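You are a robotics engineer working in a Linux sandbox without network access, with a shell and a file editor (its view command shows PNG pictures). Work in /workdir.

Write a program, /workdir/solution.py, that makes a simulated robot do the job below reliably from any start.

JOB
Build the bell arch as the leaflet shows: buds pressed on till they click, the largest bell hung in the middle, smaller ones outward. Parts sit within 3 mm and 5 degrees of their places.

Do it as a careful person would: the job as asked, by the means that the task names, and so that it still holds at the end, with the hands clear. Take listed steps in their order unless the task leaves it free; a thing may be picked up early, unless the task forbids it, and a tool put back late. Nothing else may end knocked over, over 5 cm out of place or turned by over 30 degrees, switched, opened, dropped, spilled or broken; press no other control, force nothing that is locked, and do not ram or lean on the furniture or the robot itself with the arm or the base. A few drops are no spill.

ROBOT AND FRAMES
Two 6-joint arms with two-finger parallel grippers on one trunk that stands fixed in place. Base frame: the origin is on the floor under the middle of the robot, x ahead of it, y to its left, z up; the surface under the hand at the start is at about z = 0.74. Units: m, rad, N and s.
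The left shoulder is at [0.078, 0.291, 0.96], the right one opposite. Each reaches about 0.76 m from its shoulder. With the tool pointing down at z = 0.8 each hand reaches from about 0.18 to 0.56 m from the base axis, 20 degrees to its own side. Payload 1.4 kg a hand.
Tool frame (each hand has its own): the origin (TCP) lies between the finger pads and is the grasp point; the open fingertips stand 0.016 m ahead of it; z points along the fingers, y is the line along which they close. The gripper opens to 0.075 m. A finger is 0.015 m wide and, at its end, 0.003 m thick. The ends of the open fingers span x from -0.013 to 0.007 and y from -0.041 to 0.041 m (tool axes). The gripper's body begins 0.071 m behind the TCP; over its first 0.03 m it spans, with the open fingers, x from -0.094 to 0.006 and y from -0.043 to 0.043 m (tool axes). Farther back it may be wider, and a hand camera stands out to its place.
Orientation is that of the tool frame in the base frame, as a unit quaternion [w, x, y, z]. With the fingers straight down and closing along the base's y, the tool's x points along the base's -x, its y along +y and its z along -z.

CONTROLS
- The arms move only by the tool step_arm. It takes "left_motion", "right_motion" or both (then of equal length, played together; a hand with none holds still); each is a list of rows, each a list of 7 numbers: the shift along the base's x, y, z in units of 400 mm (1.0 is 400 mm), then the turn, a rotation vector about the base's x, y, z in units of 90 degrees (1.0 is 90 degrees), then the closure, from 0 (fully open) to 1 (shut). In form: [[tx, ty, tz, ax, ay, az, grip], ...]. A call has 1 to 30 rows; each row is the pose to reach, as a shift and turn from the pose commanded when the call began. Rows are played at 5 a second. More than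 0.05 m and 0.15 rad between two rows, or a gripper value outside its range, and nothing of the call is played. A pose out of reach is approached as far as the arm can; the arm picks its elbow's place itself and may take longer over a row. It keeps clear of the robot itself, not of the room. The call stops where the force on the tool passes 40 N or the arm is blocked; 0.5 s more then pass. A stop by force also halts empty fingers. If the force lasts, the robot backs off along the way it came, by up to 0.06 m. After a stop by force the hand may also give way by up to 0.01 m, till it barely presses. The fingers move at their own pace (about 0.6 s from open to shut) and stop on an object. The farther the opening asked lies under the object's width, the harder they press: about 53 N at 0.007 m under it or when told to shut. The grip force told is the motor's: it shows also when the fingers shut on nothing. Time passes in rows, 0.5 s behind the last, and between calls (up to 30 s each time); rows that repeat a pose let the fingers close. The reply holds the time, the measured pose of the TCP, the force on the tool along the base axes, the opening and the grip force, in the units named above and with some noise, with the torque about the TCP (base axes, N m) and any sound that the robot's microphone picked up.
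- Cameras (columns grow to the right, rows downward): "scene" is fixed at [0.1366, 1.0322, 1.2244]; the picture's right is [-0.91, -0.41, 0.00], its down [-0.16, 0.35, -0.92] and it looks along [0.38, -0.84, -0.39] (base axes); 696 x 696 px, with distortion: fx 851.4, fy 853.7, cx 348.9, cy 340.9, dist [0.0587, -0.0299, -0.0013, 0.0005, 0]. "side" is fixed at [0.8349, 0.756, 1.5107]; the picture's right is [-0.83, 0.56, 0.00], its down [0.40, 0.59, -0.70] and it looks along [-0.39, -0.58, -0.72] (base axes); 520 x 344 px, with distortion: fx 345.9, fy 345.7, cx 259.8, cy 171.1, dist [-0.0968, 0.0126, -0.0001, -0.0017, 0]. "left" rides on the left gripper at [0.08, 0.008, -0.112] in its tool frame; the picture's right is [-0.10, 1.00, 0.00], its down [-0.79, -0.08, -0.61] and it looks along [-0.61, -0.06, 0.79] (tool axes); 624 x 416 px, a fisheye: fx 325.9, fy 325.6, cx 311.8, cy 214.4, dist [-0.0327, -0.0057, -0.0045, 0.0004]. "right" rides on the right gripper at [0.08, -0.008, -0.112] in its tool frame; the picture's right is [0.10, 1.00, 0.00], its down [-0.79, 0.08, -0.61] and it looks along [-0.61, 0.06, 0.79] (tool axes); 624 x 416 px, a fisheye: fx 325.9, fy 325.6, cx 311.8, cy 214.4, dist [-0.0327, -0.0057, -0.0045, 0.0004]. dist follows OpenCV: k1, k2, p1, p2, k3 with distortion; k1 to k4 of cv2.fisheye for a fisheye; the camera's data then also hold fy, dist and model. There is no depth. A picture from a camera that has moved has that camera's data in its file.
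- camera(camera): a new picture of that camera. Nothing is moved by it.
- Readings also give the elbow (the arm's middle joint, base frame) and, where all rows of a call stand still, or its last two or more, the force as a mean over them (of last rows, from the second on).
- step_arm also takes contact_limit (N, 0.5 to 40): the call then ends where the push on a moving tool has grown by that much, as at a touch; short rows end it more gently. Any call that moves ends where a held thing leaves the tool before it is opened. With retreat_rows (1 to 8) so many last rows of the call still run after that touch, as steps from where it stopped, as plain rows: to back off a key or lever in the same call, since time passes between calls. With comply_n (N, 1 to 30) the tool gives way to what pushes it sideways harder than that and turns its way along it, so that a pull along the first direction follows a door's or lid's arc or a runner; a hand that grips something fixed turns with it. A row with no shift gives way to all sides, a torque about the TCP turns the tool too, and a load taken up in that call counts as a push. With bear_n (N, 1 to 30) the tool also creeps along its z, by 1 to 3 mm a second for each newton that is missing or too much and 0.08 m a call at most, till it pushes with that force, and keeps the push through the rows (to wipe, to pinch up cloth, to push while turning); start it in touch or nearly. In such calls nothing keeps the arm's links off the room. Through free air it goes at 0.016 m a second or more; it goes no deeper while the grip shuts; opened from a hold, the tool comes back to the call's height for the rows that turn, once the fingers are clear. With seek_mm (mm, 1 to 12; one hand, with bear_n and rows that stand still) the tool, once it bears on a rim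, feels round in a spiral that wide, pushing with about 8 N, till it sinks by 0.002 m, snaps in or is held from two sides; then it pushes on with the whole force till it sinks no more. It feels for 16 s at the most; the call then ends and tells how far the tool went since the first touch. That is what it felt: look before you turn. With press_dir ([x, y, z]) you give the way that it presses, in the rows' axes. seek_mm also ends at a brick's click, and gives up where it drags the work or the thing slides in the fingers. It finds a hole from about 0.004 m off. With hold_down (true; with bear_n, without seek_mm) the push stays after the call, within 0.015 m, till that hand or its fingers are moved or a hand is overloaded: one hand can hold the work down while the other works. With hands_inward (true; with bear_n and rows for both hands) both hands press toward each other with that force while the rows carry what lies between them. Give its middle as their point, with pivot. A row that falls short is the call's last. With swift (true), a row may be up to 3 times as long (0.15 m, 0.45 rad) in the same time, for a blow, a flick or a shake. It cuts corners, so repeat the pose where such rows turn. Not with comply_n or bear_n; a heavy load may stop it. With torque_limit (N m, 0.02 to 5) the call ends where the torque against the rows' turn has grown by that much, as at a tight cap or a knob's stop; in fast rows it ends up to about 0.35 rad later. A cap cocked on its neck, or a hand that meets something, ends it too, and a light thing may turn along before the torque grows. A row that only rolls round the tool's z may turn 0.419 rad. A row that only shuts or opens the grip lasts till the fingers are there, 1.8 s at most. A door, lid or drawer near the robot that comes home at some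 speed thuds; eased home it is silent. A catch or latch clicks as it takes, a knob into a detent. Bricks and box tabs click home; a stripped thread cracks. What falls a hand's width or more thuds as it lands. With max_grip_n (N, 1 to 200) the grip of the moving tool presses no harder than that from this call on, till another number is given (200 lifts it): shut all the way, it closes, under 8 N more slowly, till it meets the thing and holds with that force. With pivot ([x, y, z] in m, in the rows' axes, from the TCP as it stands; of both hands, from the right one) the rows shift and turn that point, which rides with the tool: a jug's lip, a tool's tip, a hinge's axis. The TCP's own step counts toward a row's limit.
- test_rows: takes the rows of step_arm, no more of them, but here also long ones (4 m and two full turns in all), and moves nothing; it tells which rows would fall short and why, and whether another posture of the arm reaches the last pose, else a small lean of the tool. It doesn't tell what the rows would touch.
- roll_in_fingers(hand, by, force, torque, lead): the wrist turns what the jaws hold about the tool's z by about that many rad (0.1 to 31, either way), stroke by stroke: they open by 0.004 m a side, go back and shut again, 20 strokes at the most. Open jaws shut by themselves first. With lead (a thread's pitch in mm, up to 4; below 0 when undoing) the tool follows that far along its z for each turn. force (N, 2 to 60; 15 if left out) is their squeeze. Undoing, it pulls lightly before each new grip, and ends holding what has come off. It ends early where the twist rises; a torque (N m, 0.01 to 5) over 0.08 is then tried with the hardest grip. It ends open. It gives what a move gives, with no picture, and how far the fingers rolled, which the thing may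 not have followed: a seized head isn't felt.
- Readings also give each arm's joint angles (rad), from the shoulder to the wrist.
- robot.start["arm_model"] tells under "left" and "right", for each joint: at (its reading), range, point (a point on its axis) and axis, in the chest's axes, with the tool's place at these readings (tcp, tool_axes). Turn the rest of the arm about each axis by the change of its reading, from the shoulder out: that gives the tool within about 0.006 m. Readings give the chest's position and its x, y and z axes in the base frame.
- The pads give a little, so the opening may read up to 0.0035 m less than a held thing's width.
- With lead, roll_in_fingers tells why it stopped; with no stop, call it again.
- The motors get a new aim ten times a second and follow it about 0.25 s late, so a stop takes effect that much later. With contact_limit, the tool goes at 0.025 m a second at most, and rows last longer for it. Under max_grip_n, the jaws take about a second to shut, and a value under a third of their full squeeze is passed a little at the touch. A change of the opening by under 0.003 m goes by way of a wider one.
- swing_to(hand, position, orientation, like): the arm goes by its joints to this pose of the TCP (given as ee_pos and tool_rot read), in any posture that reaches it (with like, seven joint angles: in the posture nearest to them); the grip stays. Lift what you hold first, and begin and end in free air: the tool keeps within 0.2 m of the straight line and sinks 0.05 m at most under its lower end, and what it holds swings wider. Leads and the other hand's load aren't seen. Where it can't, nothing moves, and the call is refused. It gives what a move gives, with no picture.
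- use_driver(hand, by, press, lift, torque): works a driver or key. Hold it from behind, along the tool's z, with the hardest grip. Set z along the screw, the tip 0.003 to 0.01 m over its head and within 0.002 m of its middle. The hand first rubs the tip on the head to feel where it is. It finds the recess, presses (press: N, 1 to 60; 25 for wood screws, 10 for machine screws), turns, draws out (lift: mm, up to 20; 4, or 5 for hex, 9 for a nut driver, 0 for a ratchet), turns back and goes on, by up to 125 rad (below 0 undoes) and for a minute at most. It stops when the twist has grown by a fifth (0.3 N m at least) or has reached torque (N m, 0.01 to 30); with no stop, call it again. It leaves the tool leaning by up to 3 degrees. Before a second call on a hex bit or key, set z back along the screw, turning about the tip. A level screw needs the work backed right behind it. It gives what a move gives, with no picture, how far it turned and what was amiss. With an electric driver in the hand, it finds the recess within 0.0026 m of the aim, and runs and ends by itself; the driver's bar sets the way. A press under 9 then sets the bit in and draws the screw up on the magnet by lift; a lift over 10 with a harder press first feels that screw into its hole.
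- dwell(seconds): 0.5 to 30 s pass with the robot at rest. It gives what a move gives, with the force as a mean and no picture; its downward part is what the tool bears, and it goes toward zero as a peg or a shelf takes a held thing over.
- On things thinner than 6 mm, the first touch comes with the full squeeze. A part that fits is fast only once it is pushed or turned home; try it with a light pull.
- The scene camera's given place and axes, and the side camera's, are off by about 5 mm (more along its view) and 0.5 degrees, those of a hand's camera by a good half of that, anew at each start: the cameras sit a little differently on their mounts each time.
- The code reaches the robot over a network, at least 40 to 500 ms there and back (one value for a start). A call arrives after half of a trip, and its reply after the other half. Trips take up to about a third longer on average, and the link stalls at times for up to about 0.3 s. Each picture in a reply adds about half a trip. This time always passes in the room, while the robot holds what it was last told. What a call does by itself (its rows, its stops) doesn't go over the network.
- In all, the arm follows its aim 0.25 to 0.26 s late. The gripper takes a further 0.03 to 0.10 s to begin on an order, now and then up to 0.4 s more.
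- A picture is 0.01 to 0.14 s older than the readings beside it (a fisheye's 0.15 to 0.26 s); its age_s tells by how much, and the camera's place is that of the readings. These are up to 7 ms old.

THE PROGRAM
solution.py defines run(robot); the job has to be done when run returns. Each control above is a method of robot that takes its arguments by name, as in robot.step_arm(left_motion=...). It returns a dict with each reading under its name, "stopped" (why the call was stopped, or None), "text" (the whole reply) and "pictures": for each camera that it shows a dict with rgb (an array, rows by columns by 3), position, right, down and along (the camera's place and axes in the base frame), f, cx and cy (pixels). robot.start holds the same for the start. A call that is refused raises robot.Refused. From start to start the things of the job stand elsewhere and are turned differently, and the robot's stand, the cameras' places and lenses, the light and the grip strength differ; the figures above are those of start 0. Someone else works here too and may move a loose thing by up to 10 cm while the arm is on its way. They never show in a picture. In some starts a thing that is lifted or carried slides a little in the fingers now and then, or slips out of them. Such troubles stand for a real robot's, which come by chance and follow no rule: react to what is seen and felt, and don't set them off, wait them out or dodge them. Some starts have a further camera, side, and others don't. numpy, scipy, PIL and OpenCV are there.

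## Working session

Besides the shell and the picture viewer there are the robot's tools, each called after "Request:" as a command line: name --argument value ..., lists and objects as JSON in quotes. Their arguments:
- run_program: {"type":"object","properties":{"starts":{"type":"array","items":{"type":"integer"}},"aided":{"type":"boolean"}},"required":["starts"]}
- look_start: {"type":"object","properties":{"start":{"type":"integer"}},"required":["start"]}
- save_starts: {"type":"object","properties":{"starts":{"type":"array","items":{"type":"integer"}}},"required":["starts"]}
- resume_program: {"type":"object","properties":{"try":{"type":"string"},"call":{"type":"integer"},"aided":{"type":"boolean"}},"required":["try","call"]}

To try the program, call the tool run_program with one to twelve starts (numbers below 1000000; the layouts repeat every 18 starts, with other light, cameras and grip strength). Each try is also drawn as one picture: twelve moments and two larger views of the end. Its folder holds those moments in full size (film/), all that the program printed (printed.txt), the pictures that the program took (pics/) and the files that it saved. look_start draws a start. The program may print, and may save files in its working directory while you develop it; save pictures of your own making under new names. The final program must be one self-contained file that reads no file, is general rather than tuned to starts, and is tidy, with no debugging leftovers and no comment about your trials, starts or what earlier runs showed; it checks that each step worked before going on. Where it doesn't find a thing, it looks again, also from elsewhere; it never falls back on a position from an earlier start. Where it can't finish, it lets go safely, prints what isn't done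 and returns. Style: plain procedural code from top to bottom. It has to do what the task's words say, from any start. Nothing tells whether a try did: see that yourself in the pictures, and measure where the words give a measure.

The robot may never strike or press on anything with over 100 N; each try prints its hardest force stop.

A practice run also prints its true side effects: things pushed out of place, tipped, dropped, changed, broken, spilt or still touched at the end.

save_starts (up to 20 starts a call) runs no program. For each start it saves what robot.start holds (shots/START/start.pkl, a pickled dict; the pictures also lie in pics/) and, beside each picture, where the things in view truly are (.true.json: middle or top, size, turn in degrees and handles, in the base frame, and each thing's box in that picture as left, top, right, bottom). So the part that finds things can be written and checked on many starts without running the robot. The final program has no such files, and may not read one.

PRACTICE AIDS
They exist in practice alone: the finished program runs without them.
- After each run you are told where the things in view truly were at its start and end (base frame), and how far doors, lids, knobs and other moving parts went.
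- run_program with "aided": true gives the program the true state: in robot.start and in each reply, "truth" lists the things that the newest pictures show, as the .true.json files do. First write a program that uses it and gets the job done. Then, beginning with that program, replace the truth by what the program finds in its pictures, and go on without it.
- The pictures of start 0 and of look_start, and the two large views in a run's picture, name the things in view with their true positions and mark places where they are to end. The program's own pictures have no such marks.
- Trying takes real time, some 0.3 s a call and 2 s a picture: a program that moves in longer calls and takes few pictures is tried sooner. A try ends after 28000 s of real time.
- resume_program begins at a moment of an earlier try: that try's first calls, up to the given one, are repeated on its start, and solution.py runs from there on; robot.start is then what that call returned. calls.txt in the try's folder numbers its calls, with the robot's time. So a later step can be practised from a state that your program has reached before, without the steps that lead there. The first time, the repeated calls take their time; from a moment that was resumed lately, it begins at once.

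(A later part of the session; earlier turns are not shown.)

```bash
cd /workdir && cat src/30_paths.py src/50_arm.py src/60_look.py
```

```text
# ---------------------------------------------------------------- clearance and paths

def finger_balls():
    rows = [(13, (-2, 4), 3), (6, (-8, 3), 3.5), (-2, (-14, -5, 3), 4), (-15, (-27, -14, 0), 6),
            (-30, (-45, -30, -15, -2), 9), (-50, (-84, -65, -45, -25, -6), 12)]
    return np.array([(x, r, z, r) for z, xs, r in rows for x in xs]) * MM


FINGER_BALLS = finger_balls()
HAND_BALLS = np.array([(x, y, -82, 18) for x in (-79, -45, -10) for y in (-27, 0, 27)]
                      + [(-44, 0, z, 33) for z in (-110, -140, -170, -200)]
                      + [(x, 0, -120, 9) for x in (0, 15, 30, 45, 60)] + [(88, 0, -120, 21)]) * MM


def arm_balls(arm, q, opening, load=None):
    """Balls (x, y, z, radius) that cover the arm, for an array of postures. load: balls in the tool frame."""
    shoulder, elbow, fourth, wrist, B, T = links(arm.base, q)
    local = np.vstack([FINGER_BALLS, FINGER_BALLS * [1, -1, 1, 1], HAND_BALLS] + ([] if load is None else [load]))
    spread = np.sign(local[:, 1]) * (np.arange(len(local)) < 2 * len(FINGER_BALLS)) * np.reshape(opening, (-1, 1)) / 2
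    centres = [local[:, :3] @ T[:, :3, :3].transpose(0, 2, 1) + T[:, None, :3, 3] + spread[..., None] * T[:, None, :3, 1]]
    radii = [local[:, 3]]
    for a, b, shares, radius in ((shoulder, elbow, (0.6, 0.8, 1.0), 0.045), (elbow, fourth, (0.25, 0.5, 0.75, 1.0), 0.04),
                                 (wrist, wrist + B[:, :, 0], (0.07,), 0.043)):
        centres.append(a[:, None] + np.array(shares)[:, None] * (b - a)[:, None])
        radii.append(np.full(len(shares), radius))
    return np.concatenate(centres, 1), np.concatenate(radii)


def solid(T, centre, half, radius=0.0):
    """A box (three half sizes) or an upright cylinder (radius, half height), grown by radius and given in the frame T."""
    return T[:3, :3], apply(T, centre), np.asarray(half, float), radius


def gaps(centres, radii, solids):
    """The least distance between any ball and any solid, for each posture."""
    least = np.full(len(centres), 0.2)
    if not len(centres):
        return least
    low, high = centres.min((0, 1)) - 0.1, centres.max((0, 1)) + 0.1
    for R, centre, half, radius in solids:
        reach = np.abs(R) @ half[[0, -2, -1]] + radius
        if np.any(centre + reach < low) or np.any(centre - reach > high):
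            continue
        out = np.abs((centres - centre) @ R)
        out = (out if len(half) == 3 else np.stack([np.hypot(out[..., 0], out[..., 1]), out[..., 2]], -1)) - half
        distance = np.linalg.norm(np.maximum(out, 0), axis=-1) + np.minimum(out.max(-1), 0)
        least = np.minimum(least, (distance - radii).min(1) - radius)
    return least


def clearance(arm, q, solids, opening, load=None):
    """Room round the arm for an array of postures; -1 where a posture cannot be taken."""
    q = np.atleast_2d(q)
    room = np.full(len(q), -1.0)
    valid = joint_room(arm, q) >= 0
    room[valid] = gaps(*arm_balls(arm, q[valid], opening, load), solids)
    return room


def fixed_solids(hand):
    """The robot's own stand and mast, and the foot of this arm."""
    base = frame()
    return [solid(base, (0, 0, 0.835), (0.162, 0.48, 0.03)),
            solid(base, (-0.07, 0, 1.2), (0, 0, 0.4), 0.05),
            solid(arm_base(hand), (0, 0, -0.04), (0, 0, 0.04), 0.05)]


def joint_line(a, b, step=0.03):
    count = int(np.ceil(np.abs((b - a) * [1.5, 1.5, 1.3, 0.9, 0.8, 0.5]).max() / step)) + 1
    return np.linspace(a, b, max(count, 2))


def plan_path(arm, start, goal, solids, opening, load=None, margin=0.025):
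    """Corner postures of a clear way from start to goal, or None. Near its ends it may pass as close as they lie."""
    ends = np.array([start, goal])
    end_room = np.minimum(gaps(*arm_balls(arm, ends, opening, load), solids) - 0.002, margin)
    end_tcp = tool_pose(arm.base, ends)[:, :3, 3]

    def free(a, b):
        q = joint_line(a, b)
        away = np.linalg.norm(tool_pose(arm.base, q)[:, None, :3, 3] - end_tcp, axis=-1)
        need = np.minimum((end_room + 0.25 * away).min(1), margin)
        return np.all(gaps(*arm_balls(arm, q, opening, load), solids) >= need)

    def raised(q):
        T = tool_pose(arm.base, q)
        inward = unit((arm.base - T)[:3, 3] * [1, 1, 0])
        shifts = [h * UP + back * inward for h in (0.06, 0.12, 0.2) for back in (0.0, 0.07)]
        options = solve_joints(arm.base, np.array([shifted(T, s) for s in shifts]))
        return [q] + [o for o in options if joint_room(arm, o) > 0 and free(q, o)]

    if free(start, goal):
        return [start, goal]
    pairs = sorted(((a, b) for bs in [raised(goal)] for a in raised(start) for b in bs),
                   key=lambda ab: np.abs(ab[0] - start).sum() + np.abs(ab[0] - ab[1]).sum() + np.abs(ab[1] - goal).sum())
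    for a, b in pairs:
        if free(a, b):
            return [start, a, b, goal]
    rng = np.random.default_rng(0)
    trees = [[[start]] + [[start, a] for a, _ in pairs[-1:]], [[goal]] + [[goal, b] for _, b in pairs[-1:]]]
    low, high = [-1.4, -0.7, 0.7, 0.0, -0.9, -1.9], [1.4, 0.9, 2.1, 1.5, 0.9, 1.9]
    for attempt in range(500):
        grow, other = trees[attempt % 2], trees[1 - attempt % 2]
        aim = rng.uniform(low, high)
        branch = min(grow, key=lambda way: np.linalg.norm(way[-1] - aim))
        aim = branch[-1] + (aim - branch[-1]) * rng.uniform(0.1, 0.6)
        if not free(branch[-1], aim):
            continue
        grow.append(branch + [aim])
        meet = min(other, key=lambda way: np.linalg.norm(way[-1] - aim))
        if free(aim, meet[-1]):
            way = (grow[-1] + meet[::-1])[::1 - 2 * (attempt % 2)]
            short = [0]
            while short[-1] < len(way) - 1:
                short.append(next(k for k in range(len(way) - 1, short[-1], -1)
                                  if k == short[-1] + 1 or free(way[short[-1]], way[k])))
            return [way[k] for k in short]
    return None


def timed(arm, corners, speed=1.0):
    """One posture for each row along the corners, slower at every corner."""
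    rows = []
    for a, b in zip(corners[:-1], corners[1:]):
        if np.abs(b - a).max() < 1e-6:
            continue
        q = joint_line(a, b)
        T = tool_pose(arm.base, q)
        shift = np.linalg.norm(np.diff(T[:, :3, 3], axis=0), axis=1)
        swing = np.linalg.norm(rotvec(T[1:, :3, :3] @ T[:-1, :3, :3].transpose(0, 2, 1)), axis=1)
        length = np.r_[0, np.cumsum(np.maximum(np.maximum(shift / 0.042, swing / 0.135), np.abs(q[1] - q[0]).max() / 0.16))]
        steps = np.r_[0.5, np.ones(max(int(np.ceil(length[-1] / speed - 1)), 0)), 0.5]
        share = np.interp(np.cumsum(steps) / steps.sum() * length[-1], length, np.linspace(0, 1, len(q)))
        rows += list(a + share[:, None] * (b - a)) + [b]
    return rows


# ---------------------------------------------------------------- driving an arm
# A joint rests short of its command by its friction, and its link lies off its reading by an offset,
# by a sag under the arm's weight and by the play of its gear. The readings are true near the ready posture.
# Shoulder and elbow stick and then jump, so fine corrections are left to the other joints.

FRICTION, DROOP = np.array([0.33, 1.2, 1.0, 0.8, 0.7, 0.7]) * DEG, np.array([0, -0.1, -0.15, -0.2, 0, 0]) * DEG
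SCATTER, RESTING_LAG = np.array([0.12, 0.35, 0.3, 0.12, 0.08, 0.15]) * DEG, FRICTION * [2, 0.75, 0.75, 2, 2, 2]
GEAR_PLAY = np.array([0.15, 0.03, 0.05, 0.06, 0.08, 0.08]) * DEG
USUAL_OFFSETS, USUAL_SAG = np.array([0, 0.21, -0.1, -0.87, 0, 0]) * DEG, np.array([0, 0.03, 0.24, 0.25, 0.8, 0]) * DEG
READY = solve_joints(frame(), frame(TOOL_DOWN, (0.24, 0, 0.02)))
ERROR_SPREAD = np.r_[np.array([0.4, 0.25, 0.5, 3, 1.2, 2.2]) * DEG, 1.3 * MM, 1.0 * MM, 0.6 * MM, 0.3 * DEG, 1.0 * DEG]
FULL_OPENING, TCP = 0.075, np.zeros(3)


def slopes(base, q, point=TCP):
    """How a point of the tool shifts and how the tool turns with each joint."""
    now, near = tool_pose(base, q), tool_pose(base, q + 1e-4 * np.eye(6))
    return np.c_[near[:, :3, :3] @ point + near[:, :3, 3] - apply(now, point), rotvec(near[:, :3, :3] @ now[:3, :3].T)].T / 1e-4


def misfit(T, aim, point=TCP):
    return np.r_[apply(aim, point) - apply(T, point), rotvec(aim[:3, :3] @ T[:3, :3].T)]


def read_joints(reply, hand):
    """The joint angles, whose own readings are coarse, refined by the reading of the tool's pose."""
    q, s = reply[hand + "_joint angles"], SIDE[hand]
    q = np.array([-s * q[0], q[1], q[3], q[4], s * (q[5] - np.pi / 2), s * q[6]])
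    T = frame(Rotation.from_quat(np.roll(reply[hand + "_tool_rot"], -1)).as_matrix(), reply[hand + "_ee_pos"])
    weights = np.repeat([12.0, 1.0], 3)
    slope = weights[:, None] * slopes(arm_base(hand), q)
    return q + np.linalg.solve(slope.T @ slope + np.eye(6), slope.T @ (weights * misfit(tool_pose(arm_base(hand), q), T)))


def with_errors(arm, errors):
    """A copy of the arm with these joint offsets, shift of the base and extra sag of the wrist."""
    shift = (tool_pose(frame(), READY) - tool_pose(frame(), READY + errors[:6]))[:3, 3] + errors[6:9] + 0.0052 * UP
    base = frame(turn(1, -1.0 * DEG), arm_base(arm.hand)[:3, 3] + shift)
    return SimpleNamespace(**dict(vars(arm), base=base, offsets=USUAL_OFFSETS + errors[:6], sag=USUAL_SAG + np.r_[0, 0, 0, errors[9:], 0]))


def new_arm(reply, hand):
    read, picture = read_joints(reply, hand), reply["pictures"][hand]
    grey = picture["rgb"][360:400, 260:360].mean((0, 1))
    mount = inverse(tool_pose(arm_base(hand), read)) @ camera_pose(picture)
    arm = SimpleNamespace(hand=hand, cast=grey / grey.mean(), mount=mount, read=read, command=read, side=np.zeros(6),
                          asked=FULL_OPENING, opening=reply[hand + "_gripper_width"], force=np.zeros(3), heard="", held=None)
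    return with_errors(arm, np.zeros(len(ERROR_SPREAD)))


def link_angles(arm, read, side):
    return read + arm.offsets + arm.sag * gravity_torques(read) - GEAR_PLAY * side


def posture(arm):
    return link_angles(arm, arm.read, arm.side)


def pose(arm):
    return tool_pose(arm.base, posture(arm))


def play_side(side, change):
    return np.clip(side + change / GEAR_PLAY, -1, 1)


def commands(arm, postures, touching):
    """The joint commands under which the links pass through these postures, none too far from the one before."""
    start, side, lag = posture(arm), arm.side, arm.command - arm.read - DROOP
    aims, before, lead = [arm.command], start, np.clip(lag, -RESTING_LAG, RESTING_LAG)
    for q in postures:
        way = np.sign(q - before) * (np.abs(q - before) > 0.02 * DEG)
        kept = (way * lag > 0.5 * FRICTION) * (1.0 if touching else np.exp(-np.abs(q - start) / (1.5 * DEG)))
        side, lead = np.where(way, way, side), np.where(way, kept * lag + (1 - kept) * way * FRICTION, lead)
        read, before = q, np.where(way, q, before)
        for _ in range(3):
            read = read + q - link_angles(arm, read, side)
        step = misfit(*tool_pose(frame(), [aims[-1], read + DROOP + lead]))
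        count = int(max(np.linalg.norm(step[:3]) / 0.046, np.linalg.norm(step[3:]) / 0.142)) + 1
        aims += list(np.linspace(aims[-1], read + DROOP + lead, count + 1)[1:])
    return np.array(aims[1:])


def motion_rows(arm, aims):
    start, T = tool_pose(frame(), arm.command), tool_pose(frame(), aims)
    return np.c_[(T[:, :3, 3] - start[:3, 3]) / 0.4, rotvec(T[:, :3, :3] @ start[:3, :3].T) / (np.pi / 2),
                 np.full(len(T), np.clip(1 - arm.asked / FULL_OPENING, 0, 1))].tolist()


def take_readings(arm, reply, aims, whole, touching):
    """Follow the joints' friction and play through the commands that were played."""
    read = read_joints(reply, arm.hand)
    if not whole:
        aims = aims[:np.argmin(np.abs(aims - read).max(1))]
    guess, run = arm.read, np.zeros(6)
    for aim in aims - DROOP:
        change = np.clip(guess, aim - FRICTION, aim + FRICTION) - guess
        guess, run = guess + change, np.where(change * run < 0, 0, run) + change
        arm.side = play_side(arm.side, change)
    travelled = np.abs(run) > 2.5 * DEG
    arm.side = np.where(travelled, arm.side, play_side(arm.side, read - guess))
    lag = aims[-1] - read - DROOP if whole else np.zeros(6)
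    if whole and not touching:
        lag = np.clip(lag + 0.2 * travelled * (np.sign(run) * FRICTION - lag), -2.5 * FRICTION, 2.5 * FRICTION)
    arm.read, arm.command, arm.opening = read, read + DROOP + lag, reply[arm.hand + "_gripper_width"]
    arm.force, arm.heard = np.array(reply[arm.hand + "_ft_force"]), arm.heard + " " + reply.get("heard", "")


def play(job, arm, postures, touching=False, **options):
    """Take the arm through these postures, one a row. False if it was stopped. When touching, it keeps up its push."""
    aims = commands(arm, postures, touching)
    for first in range(0, len(aims), 30):
        reply = job.robot.step_arm(**{arm.hand + "_motion": motion_rows(arm, aims[first:first + 30])}, **options)
        whole = not reply["stopped"] and not any(" hand " in key for key in reply)
        take_readings(arm, reply, aims[first:first + 30], whole, touching or first + 30 < len(aims))
        if not whole:
            return False
    return True


def set_fingers(job, arm, opening, **options):
    arm.asked = opening
    return play(job, arm, [posture(arm)], **options)


def glide(job, arm, T, step=0.008, touching=False):
    """Take the tool to T in a straight line."""
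    miss = misfit(pose(arm), T)
    count = int(max(np.linalg.norm(miss[:3]), 0.2 * np.linalg.norm(miss[3:])) / step) + 1
    rows = [q for q in solve_joints(arm.base, blend(pose(arm), T, np.r_[1:count + 1, count] / count)) if joint_room(arm, q) > -0.02]
    return play(job, arm, rows or [posture(arm)], touching)


def settle(job, arm, T, tolerance, points=(TCP,), hover=None):
    """Bring some points of the tool to where they lie in T, stirring as few joints as will do.

    With hover, they are to stay about so far above, on the arc that the shoulder alone will lower them along.
    """
    for _ in range(6 if tolerance < 0.001 else 3):
        q, miss, slope = posture(arm), [], []
        for point in points:
            weights, moves = np.diag([1, 1, 1, 0.03, 0.03, 0.03]), slopes(arm.base, q, point)
            if hover:
                weights[:3, 2] = np.r_[-moves[:2, 1] / moves[2, 1], 0.1]
            miss.append(weights @ misfit(pose(arm), T, point) + 0.1 * (hover or 0) * np.eye(6)[2])
            slope.append(weights @ moves)
        if all(np.linalg.norm(part[:3]) < tolerance and np.linalg.norm(part[3:]) < max(tolerance, 0.0007) for part in miss):
            return
        miss, slope = np.concatenate(miss), np.vstack(slope)
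        best, change = np.linalg.norm(miss), None
        for joints in (list(some) for count in range(1, 7) for some in combinations(range(6), count)):
            steps = np.linalg.solve(slope[:, joints].T @ slope[:, joints] + 1e-5 * np.eye(len(joints)), slope[:, joints].T @ miss)
            left = np.linalg.norm(np.r_[miss - slope[:, joints] @ steps, 0.6 * (np.linalg.norm(slope, axis=0) * SCATTER)[joints]])
            if left < best:
                best, change = left, np.eye(6)[:, joints] @ steps
        if change is None or not play(job, arm, timed(arm, [q, q + change], 0.5)):
            return


def sink(job, arm, point, height):
    """Lower a point of the tool toward this height by the shoulder alone. Returns how far it stays above."""
    q = posture(arm)
    change = np.eye(6)[1] * (height - apply(pose(arm), point)[2]) / slopes(arm.base, q, point)[2, 1]
    play(job, arm, q + np.array([0.3, 0.55, 0.8, 1, 1])[:, None] * change, touching=True)
    return apply(pose(arm), point)[2] - height


# ---------------------------------------------------------------- looking, and finding the arms' errors

def other_arm(job, arm):
    return job.arms[HANDS[1 - HANDS.index(arm.hand)]]


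def finger_places(mount, opening):
    return [inverse(mount) @ frame(p=(0, side * opening / 2, 0)) for side in (1, -1)]


def hand_view(job, arm, picture):
    """A hand's picture with the camera's true pose, the fingers that screen it, and the other arm masked out."""
    view = make_view(picture, arm.cast)
    view.update(hand=arm.hand, read=arm.read, side=arm.side, opening=arm.opening, T=pose(arm) @ arm.mount)
    view["fingers"] = list(zip((job.shapes["finger_a"], job.shapes["finger_b"]), finger_places(arm.mount, arm.opening)))
    other = other_arm(job, arm)
    centres, radii = arm_balls(other, posture(other)[None], other.opening)
    mask = view["usable"].astype(np.uint8)
    for centre, radius in zip(apply(inverse(view["T"]), centres[0]), radii):
        if centre[2] > 0:
            size = 1.15 * picture["f"] * (radius + 0.008) / np.linalg.norm(centre)
            cv2.circle(mask, tuple(project(view["lens"], centre).astype(int).tolist()), int(size), 0, -1)
    view["usable"] = mask > 0
    for shape, T in view["fingers"]:
        cv2.fillConvexPoly(mask, cv2.convexHull(project(view["lens"], apply(T, shape["edges"][:, :3])).astype(np.int32)), 0)
    view["clear"] = cv2.erode(mask, np.ones((7, 7), np.uint8)) > 0
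    return view


def take_view(job, arm):
    return hand_view(job, arm, job.robot.camera(camera=arm.hand)["pictures"][arm.hand])


def calibrate_mount(job, arm, views):
    """Where the camera sits on the hand, from the outline of the fingers."""
    targets = [(view, shape, []) for view in views for shape, _ in view["fingers"]]
    found = fit(targets, lambda x: [T for view in views for T in finger_places(nudged(arm.mount, x), view["opening"])],
                [0.003] * 3 + [0.005] * 3, reaches=(18, 8, 4, 2, 2), guesses=400)
    arm.mount = nudged(arm.mount, found["x"])
    for view in views:
        view["fingers"] = [(shape, T) for (shape, _), T in zip(view["fingers"], finger_places(arm.mount, view["opening"]))]


GROUND_LOW, GROUND_CELL, GROUND_CELLS = np.array([0.1, -0.6]), 0.004, (190, 390)


def ground_points(height):
    x, y = GROUND_LOW[:, None, None] + GROUND_CELL * np.indices(GROUND_CELLS)
    return np.stack([x, y, np.broadcast_to(height, x.shape)], -1)


def votes(views, points, value):
    """The mean of value(view) at these points over the views that show them, nearer views counting more, and its weight."""
    total, weight = np.zeros(points.shape[:-1]), np.zeros(points.shape[:-1])
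    for view in views:
        pixels = pixels_of(view, points)
        share = pick(view["clear"], pixels) * np.minimum(0.4 / np.linalg.norm(points - view["T"][:3, 3], axis=-1), 1.0) ** 3
        total, weight = total + share * pick(value(view), pixels), weight + share
    return total / (weight + 0.05), weight


def best_rectangles(image, half, yaws, border=0.02):
    """For each yaw, the score and place of the rectangle that stands out most from its border in a ground map."""
    reach = int((np.hypot(*half) + border) / GROUND_CELL) + 2
    cells = np.moveaxis(np.indices((2 * reach + 1,) * 2) - reach, 0, -1) * GROUND_CELL
    results = []
    for yaw in yaws:
        out = (np.abs(cells @ turn(2, yaw)[:2, :2]) - half).max(-1)
        inside, ring = out < 0, (out >= 0) & (out < border)
        score = cv2.filter2D(image.astype(np.float32), -1, (inside / inside.sum() - ring / ring.sum()).astype(np.float32),
                             borderType=cv2.BORDER_CONSTANT)
        spot = np.array(np.unravel_index(np.argmax(score), score.shape))
        results.append((score.max(), *(GROUND_LOW + GROUND_CELL * spot), yaw))
    return sorted(results, reverse=True)


def calibrate_arms(job, views):
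    """The board's place and both arms' errors, from the outline of the felt in all views."""
    felt, _ = votes(views, ground_points(FELT_TOP), lambda view: view["stuff"][..., FELT])
    _, x0, y0, yaw0 = best_rectangles(felt, np.array(FELT_HALF) * MM, np.arange(-30, 31, 3) * DEG, 0.04)[0]

    def arms(x):
        return {hand: with_errors(job.arms[hand], errors) for hand, errors in zip(HANDS, x[3:].reshape(2, -1))}

    def cameras(arms):
        return np.array([tool_pose(arm.base, link_angles(arm, view["read"], view["side"])) @ arm.mount
                         for view in views for arm in [arms[view["hand"]]]])

    def board(x):
        return flat_frame(x0 + x[0], y0 + x[1], FELT_TOP, yaw0 + x[2])

    targets = [(view, job.shapes["board"], view["fingers"]) for view in views]
    found = fit(targets, lambda x: inverse(cameras(arms(x))) @ board(x), 0.3 * np.r_[0.03, 0.03, 0.1, ERROR_SPREAD, ERROR_SPREAD],
                reaches=(60, 40, 20, 10, 5, 3), spacing=8.0)
    job.arms, job.board = arms(found["x"]), board(found["x"])
    for view, T in zip(views, cameras(job.arms)):
        view["T"] = T
    return found["match"]
```

```bash
cd /workdir && cat src/75_search.py src/80_skills.py src/90_main.py
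```

```text
# ---------------------------------------------------------------- getting about, and searching

SURVEY = {"left": [(0.27, 0.20, 1.0, -15, 0), (0.45, 0.27, 0.99, -65, 8), (0.42, 0.36, 0.99, 0, 32), (0.40, 0.45, 0.99, 75, 10),
                   (0.36, 0.54, 0.99, -30, 10), (0.27, 0.44, 1.0, 10, 0), (0.22, 0.57, 0.99, 25, 0)],
          "right": [(0.27, -0.07, 0.99, 15, 0), (0.39, -0.08, 0.99, 75, 12), (0.42, -0.16, 0.99, 10, 30), (0.44, -0.22, 0.99, -60, 12),
                    (0.43, -0.40, 0.99, 55, 8), (0.28, -0.24, 1.0, -10, 0), (0.26, -0.4, 1.0, -5, 0)]}


def load_of(job, arm):
    if arm.held is None:
        return None
    skin = apply(arm.grasp, job.shapes[arm.held.kind]["skin"])
    return np.c_[skin, np.full(len(skin), 0.002)]


def travel(job, arm, T):
    """Take the tool to T on a clear way."""
    goal = solve_joints(arm.base, T)
    if joint_room(arm, goal) < 0:
        return False
    other = other_arm(job, arm)
    centres, radii = arm_balls(other, posture(other)[None], other.opening)
    solids = (obstacles(job, arm, arm.held) + ground_solids(job)
              + [solid(frame(), centre, (0, 0), radius + 0.015) for centre, radius in zip(centres[0], radii) if radius > 0.011])
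    corners = plan_path(arm, posture(arm), goal, solids, max(arm.opening, arm.asked), load_of(job, arm))
    return corners is not None and play(job, arm, timed(arm, corners, 1.0 if arm.held is None else 0.6) + [goal])


def park(job, arm):
    T = frame(tool_axes(SIDE[arm.hand] * 45 * DEG, 0), (0.21, SIDE[arm.hand] * 0.48, 1.02))
    return np.linalg.norm((pose(arm) - T)[:3, 3]) < 0.03 or travel(job, arm, T)


def survey(job):
    """Pictures of the whole table from high enough to pass over everything."""
    views = []
    for hand in HANDS:
        arm = job.arms[hand]
        for x, y, z, yaw, tilt in SURVEY[hand]:
            q = solve_joints(arm_base(hand), frame(tool_axes(yaw * DEG, tilt * DEG), (x, y, z)))
            play(job, arm, timed(arm, [posture(arm), q]) + [q])
            views.append(take_view(job, arm))
    return views


def look_at(job, point, earlier, distance=0.27):
    """A new picture of a point, from where nothing hides it and unlike the earlier ones; None if there is no such place."""
    R = np.array([tool_axes(yaw * DEG, tilt * DEG) for yaw in range(-105, 106, 15) for tilt in (-15, 0, 15, 30)])
    rays, options = [unit(view["T"][:3, 3] - point) for view in earlier], []
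    for arm in job.arms.values():
        tools = np.concatenate([frame(R, point - R @ (arm.mount[:3, 3] + far * unit((-forward, 0, 1))))
                                for far in (distance, 1.25 * distance, 1.6 * distance) for forward in (0.2, 0.5)])
        eyes = (tools @ arm.mount)[:, :3, 3]
        solids = obstacles(job, arm)
        marks = rate(job, arm, np.stack([tools, shifted(tools, -0.03 * UP)], 1), np.full(len(tools), FULL_OPENING), solids)
        sight = point + unit(eyes - point)[:, None] * np.arange(0.05, distance, 0.008)[:, None]
        marks -= (gaps(sight, 0.0, solids) < 0.01) + 3 * np.linalg.norm(eyes - point, axis=1) + 0.3 * np.linalg.norm(tools[:, :3, 3] - pose(arm)[:3, 3], axis=1)
        marks -= 3 * np.max([np.maximum(unit(eyes - point) @ ray, 0.7) for ray in rays] + [np.full(len(eyes), 0.7)], 0)
        marks[tools[:, 2, 3] < job.safe_height] = -np.inf
        options += [(marks[k], arm, tools[k]) for k in np.argsort(-marks)[:3] if np.isfinite(marks[k])]
    for _, arm, T in sorted(options, key=lambda option: -option[0]):
        arm.asked = FULL_OPENING
        if park(job, other_arm(job, arm)) and travel(job, arm, T):
            return take_view(job, arm)
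    return None


def search(job, kind, near=None):
    """Look for a missing thing of this kind: round the place where it was last, then all over the table."""
    standing = "post" in missing(job) or any(not post.placed for post in things_of(job, "post"))
    job.safe_height = 0.975 if standing else 0.86
    rounds = [] if near is None else [[near] * 2, [near + 0.09 * way for way in circle(1, 4)[0]]]
    rounds += [[apply(job.board, (x, y, 0)) for x in (-0.1, 0.2)] for y in (0, 0.2, -0.2, 0.4, -0.4, 0.55, -0.55)] * 2
    views, count = [], len(things_of(job, kind))
    for points in rounds:
        for point in points:
            view = look_at(job, np.r_[point[:2], FELT_TOP + 0.01], views[-4:])
            views += [view] if view else []
        find_things(job, views[-6:])
        if len(things_of(job, kind)) > count:
            return True
    return False


def lose(job, thing):
    """Forget where a thing is, and search for it."""
    job.things = others(job, thing)
    return search(job, thing.kind, middle_of(thing))


# ---------------------------------------------------------------- keeping things in sight

def refit(job, thing, views, shift=0.004):
    """Fit a loose thing anew where it is believed to lie. False if it is not there."""
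    if thing.kind in ("plinth", "lintel"):
        found = match_shape(job, thing, thing.T, views, [shift, shift, 0.0015, 0.01, 0.02, 0.02], (14, 7, 4, 2), 150, 4.0)
    else:
        found = settled_match(job, thing, thing.T, views, shift, (14, 7, 4, 2), 150)
        found = turn_ring(job, thing, found, views) if thing.kind in BELLS and found["match"] > 0.25 and len(views) == 1 else found
    if found["match"] < 0.35 or found["count"] < 25:
        return False
    flipped = thing.kind in BELLS and thing.T[:3, 1] @ found["T"][:3, 1] < 0
    thing.T, thing.match = found["T"] @ frame(turn(2, np.pi * flipped)), found["match"]
    return True


def fit_held(job, arm, view):
    """Update where the held thing sits in the fingers, allowing for a slip. False if it is not seen there."""
    thing, back, first = arm.held, inverse(arm.mount), arm.first_grasp
    pivot = inverse(first)[:3, 3]
    targets = [(view, job.shapes[thing.kind], screens(job, view, thing))]
    spin = 0.15 * np.abs(first[:3, 2]) * (thing.kind in BELLS)
    tries = []
    for slack, reaches in ((1, (6, 4, 2, 2)), (3, (14, 7, 3, 2)), (8, (36, 16, 8, 4, 2))):
        spread = np.r_[0.0006 * slack, 0.0005, 0.0006 * slack, np.array([0.02, 0.03 * slack, 0.02]) + spin]
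        found = fit(targets, lambda x: [back @ nudged(first, x, pivot)], spread, reaches=reaches, guesses=100 * slack)
        tries.append(dict(found, match=found["match"] - 0.04 * (slack > 1), slipped=slack > 1))
    found = best_match(tries)
    if found["match"] < 0.27 or arm.opening < 0.003:
        return False
    arm.grasp = nudged(first, found["x"], pivot)
    arm.first_grasp = arm.grasp if found["slipped"] else first
    thing.T, thing.match = pose(arm) @ arm.grasp, found["match"]
    return True


def arch_parts(job, *kinds):
    return [thing for thing in job.things if (thing.placed or thing.kind == "plinth") and thing.kind in (kinds or KIT)]


def fit_body(job, view, body, riders, point, spread, reaches):
    """Fit some things as one body that turns about this point, and move its riders along. False if it is not seen there."""
    centre, back = frame(p=point), inverse(view["T"])
    targets = [(view, job.shapes[thing.kind], screens(job, view, thing)) for thing in body]

    def change(x):
        return nudged(centre, x) @ inverse(centre)

    found = fit(targets, lambda x: back @ change(x) @ np.array([thing.T for thing in body]), spread, reaches=reaches, guesses=150)
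    if found["match"] < 0.33 or found["count"] < 40:
        return False
    for thing in riders:
        thing.T, thing.match = change(found["x"]) @ thing.T, found["match"]
    return True


def fit_support(job, view, kind, point):
    """Update the pose of what a part of this kind is to sit on. The posts have some play, and the lintel may lean."""
    if kind in BELLS:
        top = arch_parts(job, "lintel", "bud", *BELLS)
        return any(fit_body(job, view, arch_parts(job, "lintel"), top, point, np.array([0.002, 0.002, 0.0015, 0.006, 0.02, 0.008]) * slack,
                            (8 * slack, 6, 3, 2)) for slack in (1, 4))
    plinth, posts = things_of(job, "plinth")[0], arch_parts(job, "post")
    for post in posts:
        post.T = in_socket(plinth.T, post.slot)
    if not fit_body(job, view, arch_parts(job, "plinth", "post", "lintel"), arch_parts(job), point,
                    [0.002, 0.002, 0.001, 0.004, 0.004, 0.008], (12, 6, 3, 2)):
        return False
    for post in posts * (kind != "post"):
        fit_body(job, view, [post], [post], post.T[:3, 3], [0.0003, 0.0003, 1e-5, 1e-4, 1e-4, 1e-4], (3, 2))
    return True


# ---------------------------------------------------------------- taking and leaving

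def let_go(job, arm, opening):
    """Open the fingers and draw them back."""
    if arm.held is not None:
        arm.held.T = pose(arm) @ arm.grasp
    arm.held = None
    set_fingers(job, arm, opening, max_grip_n=200)
    glide(job, arm, backed(pose(arm)), 0.012)


def lookout(job, arm, thing, tool):
    """A pose above the grip from which the thing can be seen with the fingers well clear of it."""
    tools = np.array([shifted(backed(tool, back), rise * UP) for back, rise in ((0.07, 0.01), (0.06, 0.0), (0.045, 0.0))])
    marks = rate(job, arm, tools[:, None], np.full(len(tools), arm.asked), obstacles(job, arm, thing))
    return tools[np.argmax(np.minimum(marks, 0.8))]


def take(job, move):
    """Pick a thing up. False if that has to be planned anew."""
    arm, thing, grip = job.arms[move.hand], move.thing, move.grip
    planned, arm.asked = thing.T, grip.gap
    if not (park(job, other_arm(job, arm)) and travel(job, arm, lookout(job, arm, thing, move.take))):
        job.refused.append((move.hand, move.take))
        return False
    views = [take_view(job, arm)]
    if not refit(job, thing, views):
        lose(job, thing)
        return False
    change = misfit(planned, thing.T, grip.point)
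    if np.linalg.norm(change[:3]) > 0.008 or np.linalg.norm(change[3:]) > 0.25:
        return False
    local = inverse(planned) @ move.take
    glide(job, arm, backed(thing.T @ local, 0.03), 0.012)
    settle(job, arm, backed(thing.T @ local, 0.03), 0.003)
    views.append(take_view(job, arm))
    if not refit(job, thing, views, 0.002):
        return False
    glide(job, arm, backed(thing.T @ local, 0.012))
    glide(job, arm, thing.T @ local)
    settle(job, arm, thing.T @ local, 0.0015)
    set_fingers(job, arm, 0.0, max_grip_n=grip.force)
    move.origin, move.take = thing.T, pose(arm)
    if abs(arm.opening + 0.001 - grip.width) > 0.005:
        let_go(job, arm, grip.gap)
        job.refused.append((move.hand, move.take))
        return False
    grasp = inverse(pose(arm)) @ thing.T
    arm.held, arm.grasp = thing, shifted(grasp, (0, -apply(grasp, grip.point)[1], 0))
    arm.first_grasp = arm.grasp
    glide(job, arm, shifted(pose(arm), 0.035 * UP))
    return True


def spot_now(job, move):
    if not move.spot.goal:
        return move.spot
    return next(spot for spot in goals_of(job, move.thing.kind) if spot.slot == move.spot.slot)


def key_points(arm, spot):
    """The points of the held thing that have to be exact, in the tool's frame."""
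    return apply(arm.grasp, [SPAN * MM * Y_AXIS, -SPAN * MM * Y_AXIS] if arm.held.kind == "lintel" else [spot.pivot])


def aim_for(job, arm, move):
    """The tool's pose in which the held thing is at its spot."""
    kind, spot = move.thing.kind, spot_now(job, move)
    tool = spot.T @ inverse(move.spot.T) @ move.leave
    held = tool @ arm.grasp
    if kind == "lintel":
        tool = spot.T @ inverse(arm.grasp)
    elif kind in BELLS and spot.goal:
        tool = frame(turn(2, 0.6 * wrap(yaw_of(inverse(held) @ spot.T), np.pi))) @ tool
    elif not move.pitch:
        tool = frame(rotation(np.cross(held[:3, 2], spot.T[:3, 2]))) @ tool
    tool = shifted(tool, apply(spot.T, spot.pivot) - apply(tool @ arm.grasp, spot.pivot))
    skin = job.shapes[kind]["spots"]
    return shifted(tool, (not spot.goal) * (apply(spot.T, skin)[:, 2].min() - apply(tool @ arm.grasp, skin)[:, 2].min()) * UP)


def line_up(job, arm, move, by, tolerance, hover=None):
    """Bring the held thing to its goal shifted by so much, going by pictures of both. Returns the tool's aim, or None."""
    tool = shifted(aim_for(job, arm, move), by)
    for _ in range(3):
        settle(job, arm, tool, max(tolerance, 0.001), key_points(arm, move.spot), hover)
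        view, spot = take_view(job, arm), spot_now(job, move)
        if not (fit_held(job, arm, view) and fit_support(job, view, arm.held.kind, apply(spot.T, spot.pivot))):
            return None
        before, tool = tool, shifted(aim_for(job, arm, move), by)
        if joint_room(arm, solve_joints(arm.base, tool)) < 0:
            return None
        if max(np.linalg.norm(misfit(before, tool, point)[:3]) for point in key_points(arm, move.spot)) < max(0.003, 2 * tolerance):
            break
    settle(job, arm, tool, tolerance, key_points(arm, move.spot), hover)
    return tool


def push_home(job, arm, tool, point):
    """Push a part that has entered down to its seat; a bud has to click. False if it sticks on the way."""
    seat = apply(tool, point)[2]
    if arm.held.kind == "bud":
        for _ in range(6):
            if "snap" in arm.heard or "click" in arm.heard:
                return True
            sink(job, arm, point, min(seat, apply(pose(arm), point)[2]) - 0.004)
        return "snap" in arm.heard or "click" in arm.heard
    for _ in range(4):
        height = apply(pose(arm), point)[2] - seat
        glide(job, arm, shifted(tool, max(height - 0.014, -0.004) * UP), 0.004, touching=True)
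        print("  home", misfit(pose(arm), tool, point)[:3] * 1000, arm.force)
        if height < 0.01 and apply(pose(arm), point)[2] - seat < 0.002:
            return True
    return apply(pose(arm), point)[2] - seat < 0.004


def lower_onto(job, arm, move):
    """Lower the held part into its hole or onto its pins. Where it catches, lift it and try beside."""
    entry, depth = ENTRY[arm.held.kind] * MM, 0.011 if arm.held.kind == "lintel" else 0.007
    for ahead, aside in ((0, 0), (1, 0), (-1, 0), (0, 1), (0, -1), (2, 0), (-2, 0), (1, 1), (-1, -1), (1, -1), (-1, 1), (3, 0), (-3, 0), (0, 0)):
        across = unit(pose(arm)[:3, 1] * [1, 1, 0])
        tool = line_up(job, arm, move, entry * UP + 0.0012 * (aside * across + ahead * np.cross(across, UP)), 0.0003, 0.006)
        if tool is None:
            return False
        point, arm.heard = key_points(arm, move.spot).mean(0), ""
        for _ in range(3):
            above = sink(job, arm, point, apply(tool, point)[2] - depth)
            if above < 0.003:
                break
        print("  lower", ahead, aside, misfit(pose(arm), tool, point)[:3] * 1000, arm.force, arm.heard.split())
        if above < 0.003 and push_home(job, arm, shifted(tool, -entry * UP), point):
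            return True
        glide(job, arm, shifted(tool, 0.007 * UP), 0.005)
    return False


def hang(job, arm, move):
    """Pass the held bell's ring over the hook's tip and down into its dip, correcting the way at every step."""
    tool, corners = aim_for(job, arm, move), spot_now(job, move).approach
    for by in ((corners[2] + corners[1]) / 2, corners[1], (corners[1] + corners[0]) / 2, corners[0]):
        glide(job, arm, shifted(tool, by), 0.005)
        settle(job, arm, shifted(tool, by), 0.0025, key_points(arm, move.spot))
        print("  hang", misfit(pose(arm), shifted(tool, by), key_points(arm, move.spot)[0])[:3] * 1000, end="")
    return arm.opening > 0.003


def seated(job, thing, spot, view):
    """Whether the picture shows a part at its place in the arch."""
    thing.T = spot.T
    spread = [0.003, 0.003, 0.002, 0.2, 0.2, 0.2] if thing.kind in BELLS else [0.0015] * 3 + [0.01] * 3
    found = match_shape(job, thing, spot.T, [view], spread, (12, 6, 3, 2), 200)
    miss = misfit(spot.T, found["T"], spot.pivot)
    print("  check", round(found["match"], 2), miss[:3] * 1000, miss[3:] / DEG)
    return found["match"] > 0.33 and np.linalg.norm(miss[:2]) < 0.008 and abs(miss[2]) < 0.005


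def set_down(job, arm, move):
    if not travel(job, arm, shifted(aim_for(job, arm, move), 0.025 * UP)):
        return False
    fit_held(job, arm, take_view(job, arm))
    tool = aim_for(job, arm, move)
    glide(job, arm, shifted(tool, 0.008 * UP))
    glide(job, arm, shifted(tool, -0.003 * UP), 0.004)
    let_go(job, arm, move.grip.gap)
    move.thing.T = move.spot.T
    return True


def put_in(job, arm, move):
    """Bring the held part into the arch and let it go there. False if it is still in the hand or was lost on the way."""
    thing, start = move.thing, move.spot.approach[-1]
    if not travel(job, arm, shifted(aim_for(job, arm, move), start)) or line_up(job, arm, move, start, 0.0015 if thing.kind in BELLS else 0.003) is None:
        return False
    if not (hang if thing.kind in BELLS else lower_onto)(job, arm, move):
        return False
    let_go(job, arm, move.grip.width + 0.012)
    view, spot = take_view(job, arm), spot_now(job, move)
    fit_support(job, view, thing.kind, apply(spot.T, spot.pivot))
    if seated(job, thing, spot_now(job, move), view):
        thing.placed, thing.slot = True, spot.slot
    else:
        lose(job, thing)
    return True


def do_move(job, move):
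    """One pick and place. A thing that cannot be left as planned goes back to where it lay."""
    arm, thing = job.arms[move.hand], move.thing
    if not take(job, move):
        return
    if fit_held(job, arm, take_view(job, arm)) and (put_in if move.spot.goal else set_down)(job, arm, move):
        return
    print("  failed", arm.opening, arm.heard.split())
    job.refused.append((move.hand, move.leave))
    back = SimpleNamespace(**dict(vars(move), spot=new_spot(move.origin, []), leave=move.take, pitch=0))
    if arm.opening < 0.001 or not set_down(job, arm, back):
        let_go(job, arm, FULL_OPENING)
        lose(job, thing)


# ---------------------------------------------------------------- the job

STEPS = ("post", "lintel", "bud", "large", "medium", "small", "tiny")


def prepare(robot):
    job = SimpleNamespace(robot=robot, shapes=make_shapes(), grips={kind: grips_of(kind) for kind in STEPS}, things=[], refused=[],
                          arms={hand: new_arm(robot.start, hand) for hand in HANDS}, safe_height=0.975)
    views = survey(job)
    for hand in HANDS:
        calibrate_mount(job, job.arms[hand], [view for view in views if view["hand"] == hand])
    calibrate_arms(job, views)
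    find_leaflet(job, views)
    find_things(job, views)
    return job


def build_arch(job):
    for kind in STEPS:
        for _ in range(12):
            if sum(thing.placed for thing in things_of(job, kind)) == KIT[kind]:
                break
            if all(thing.placed for thing in things_of(job, kind)):
                search(job, kind)
            move = plan_move(job, kind)
            if move is None:
                print("no move", kind)
                return
            do_move(job, move)


def run(robot):
    job = prepare(robot)
    build_arch(job)
    for arm in job.arms.values():
        park(job, arm)
```

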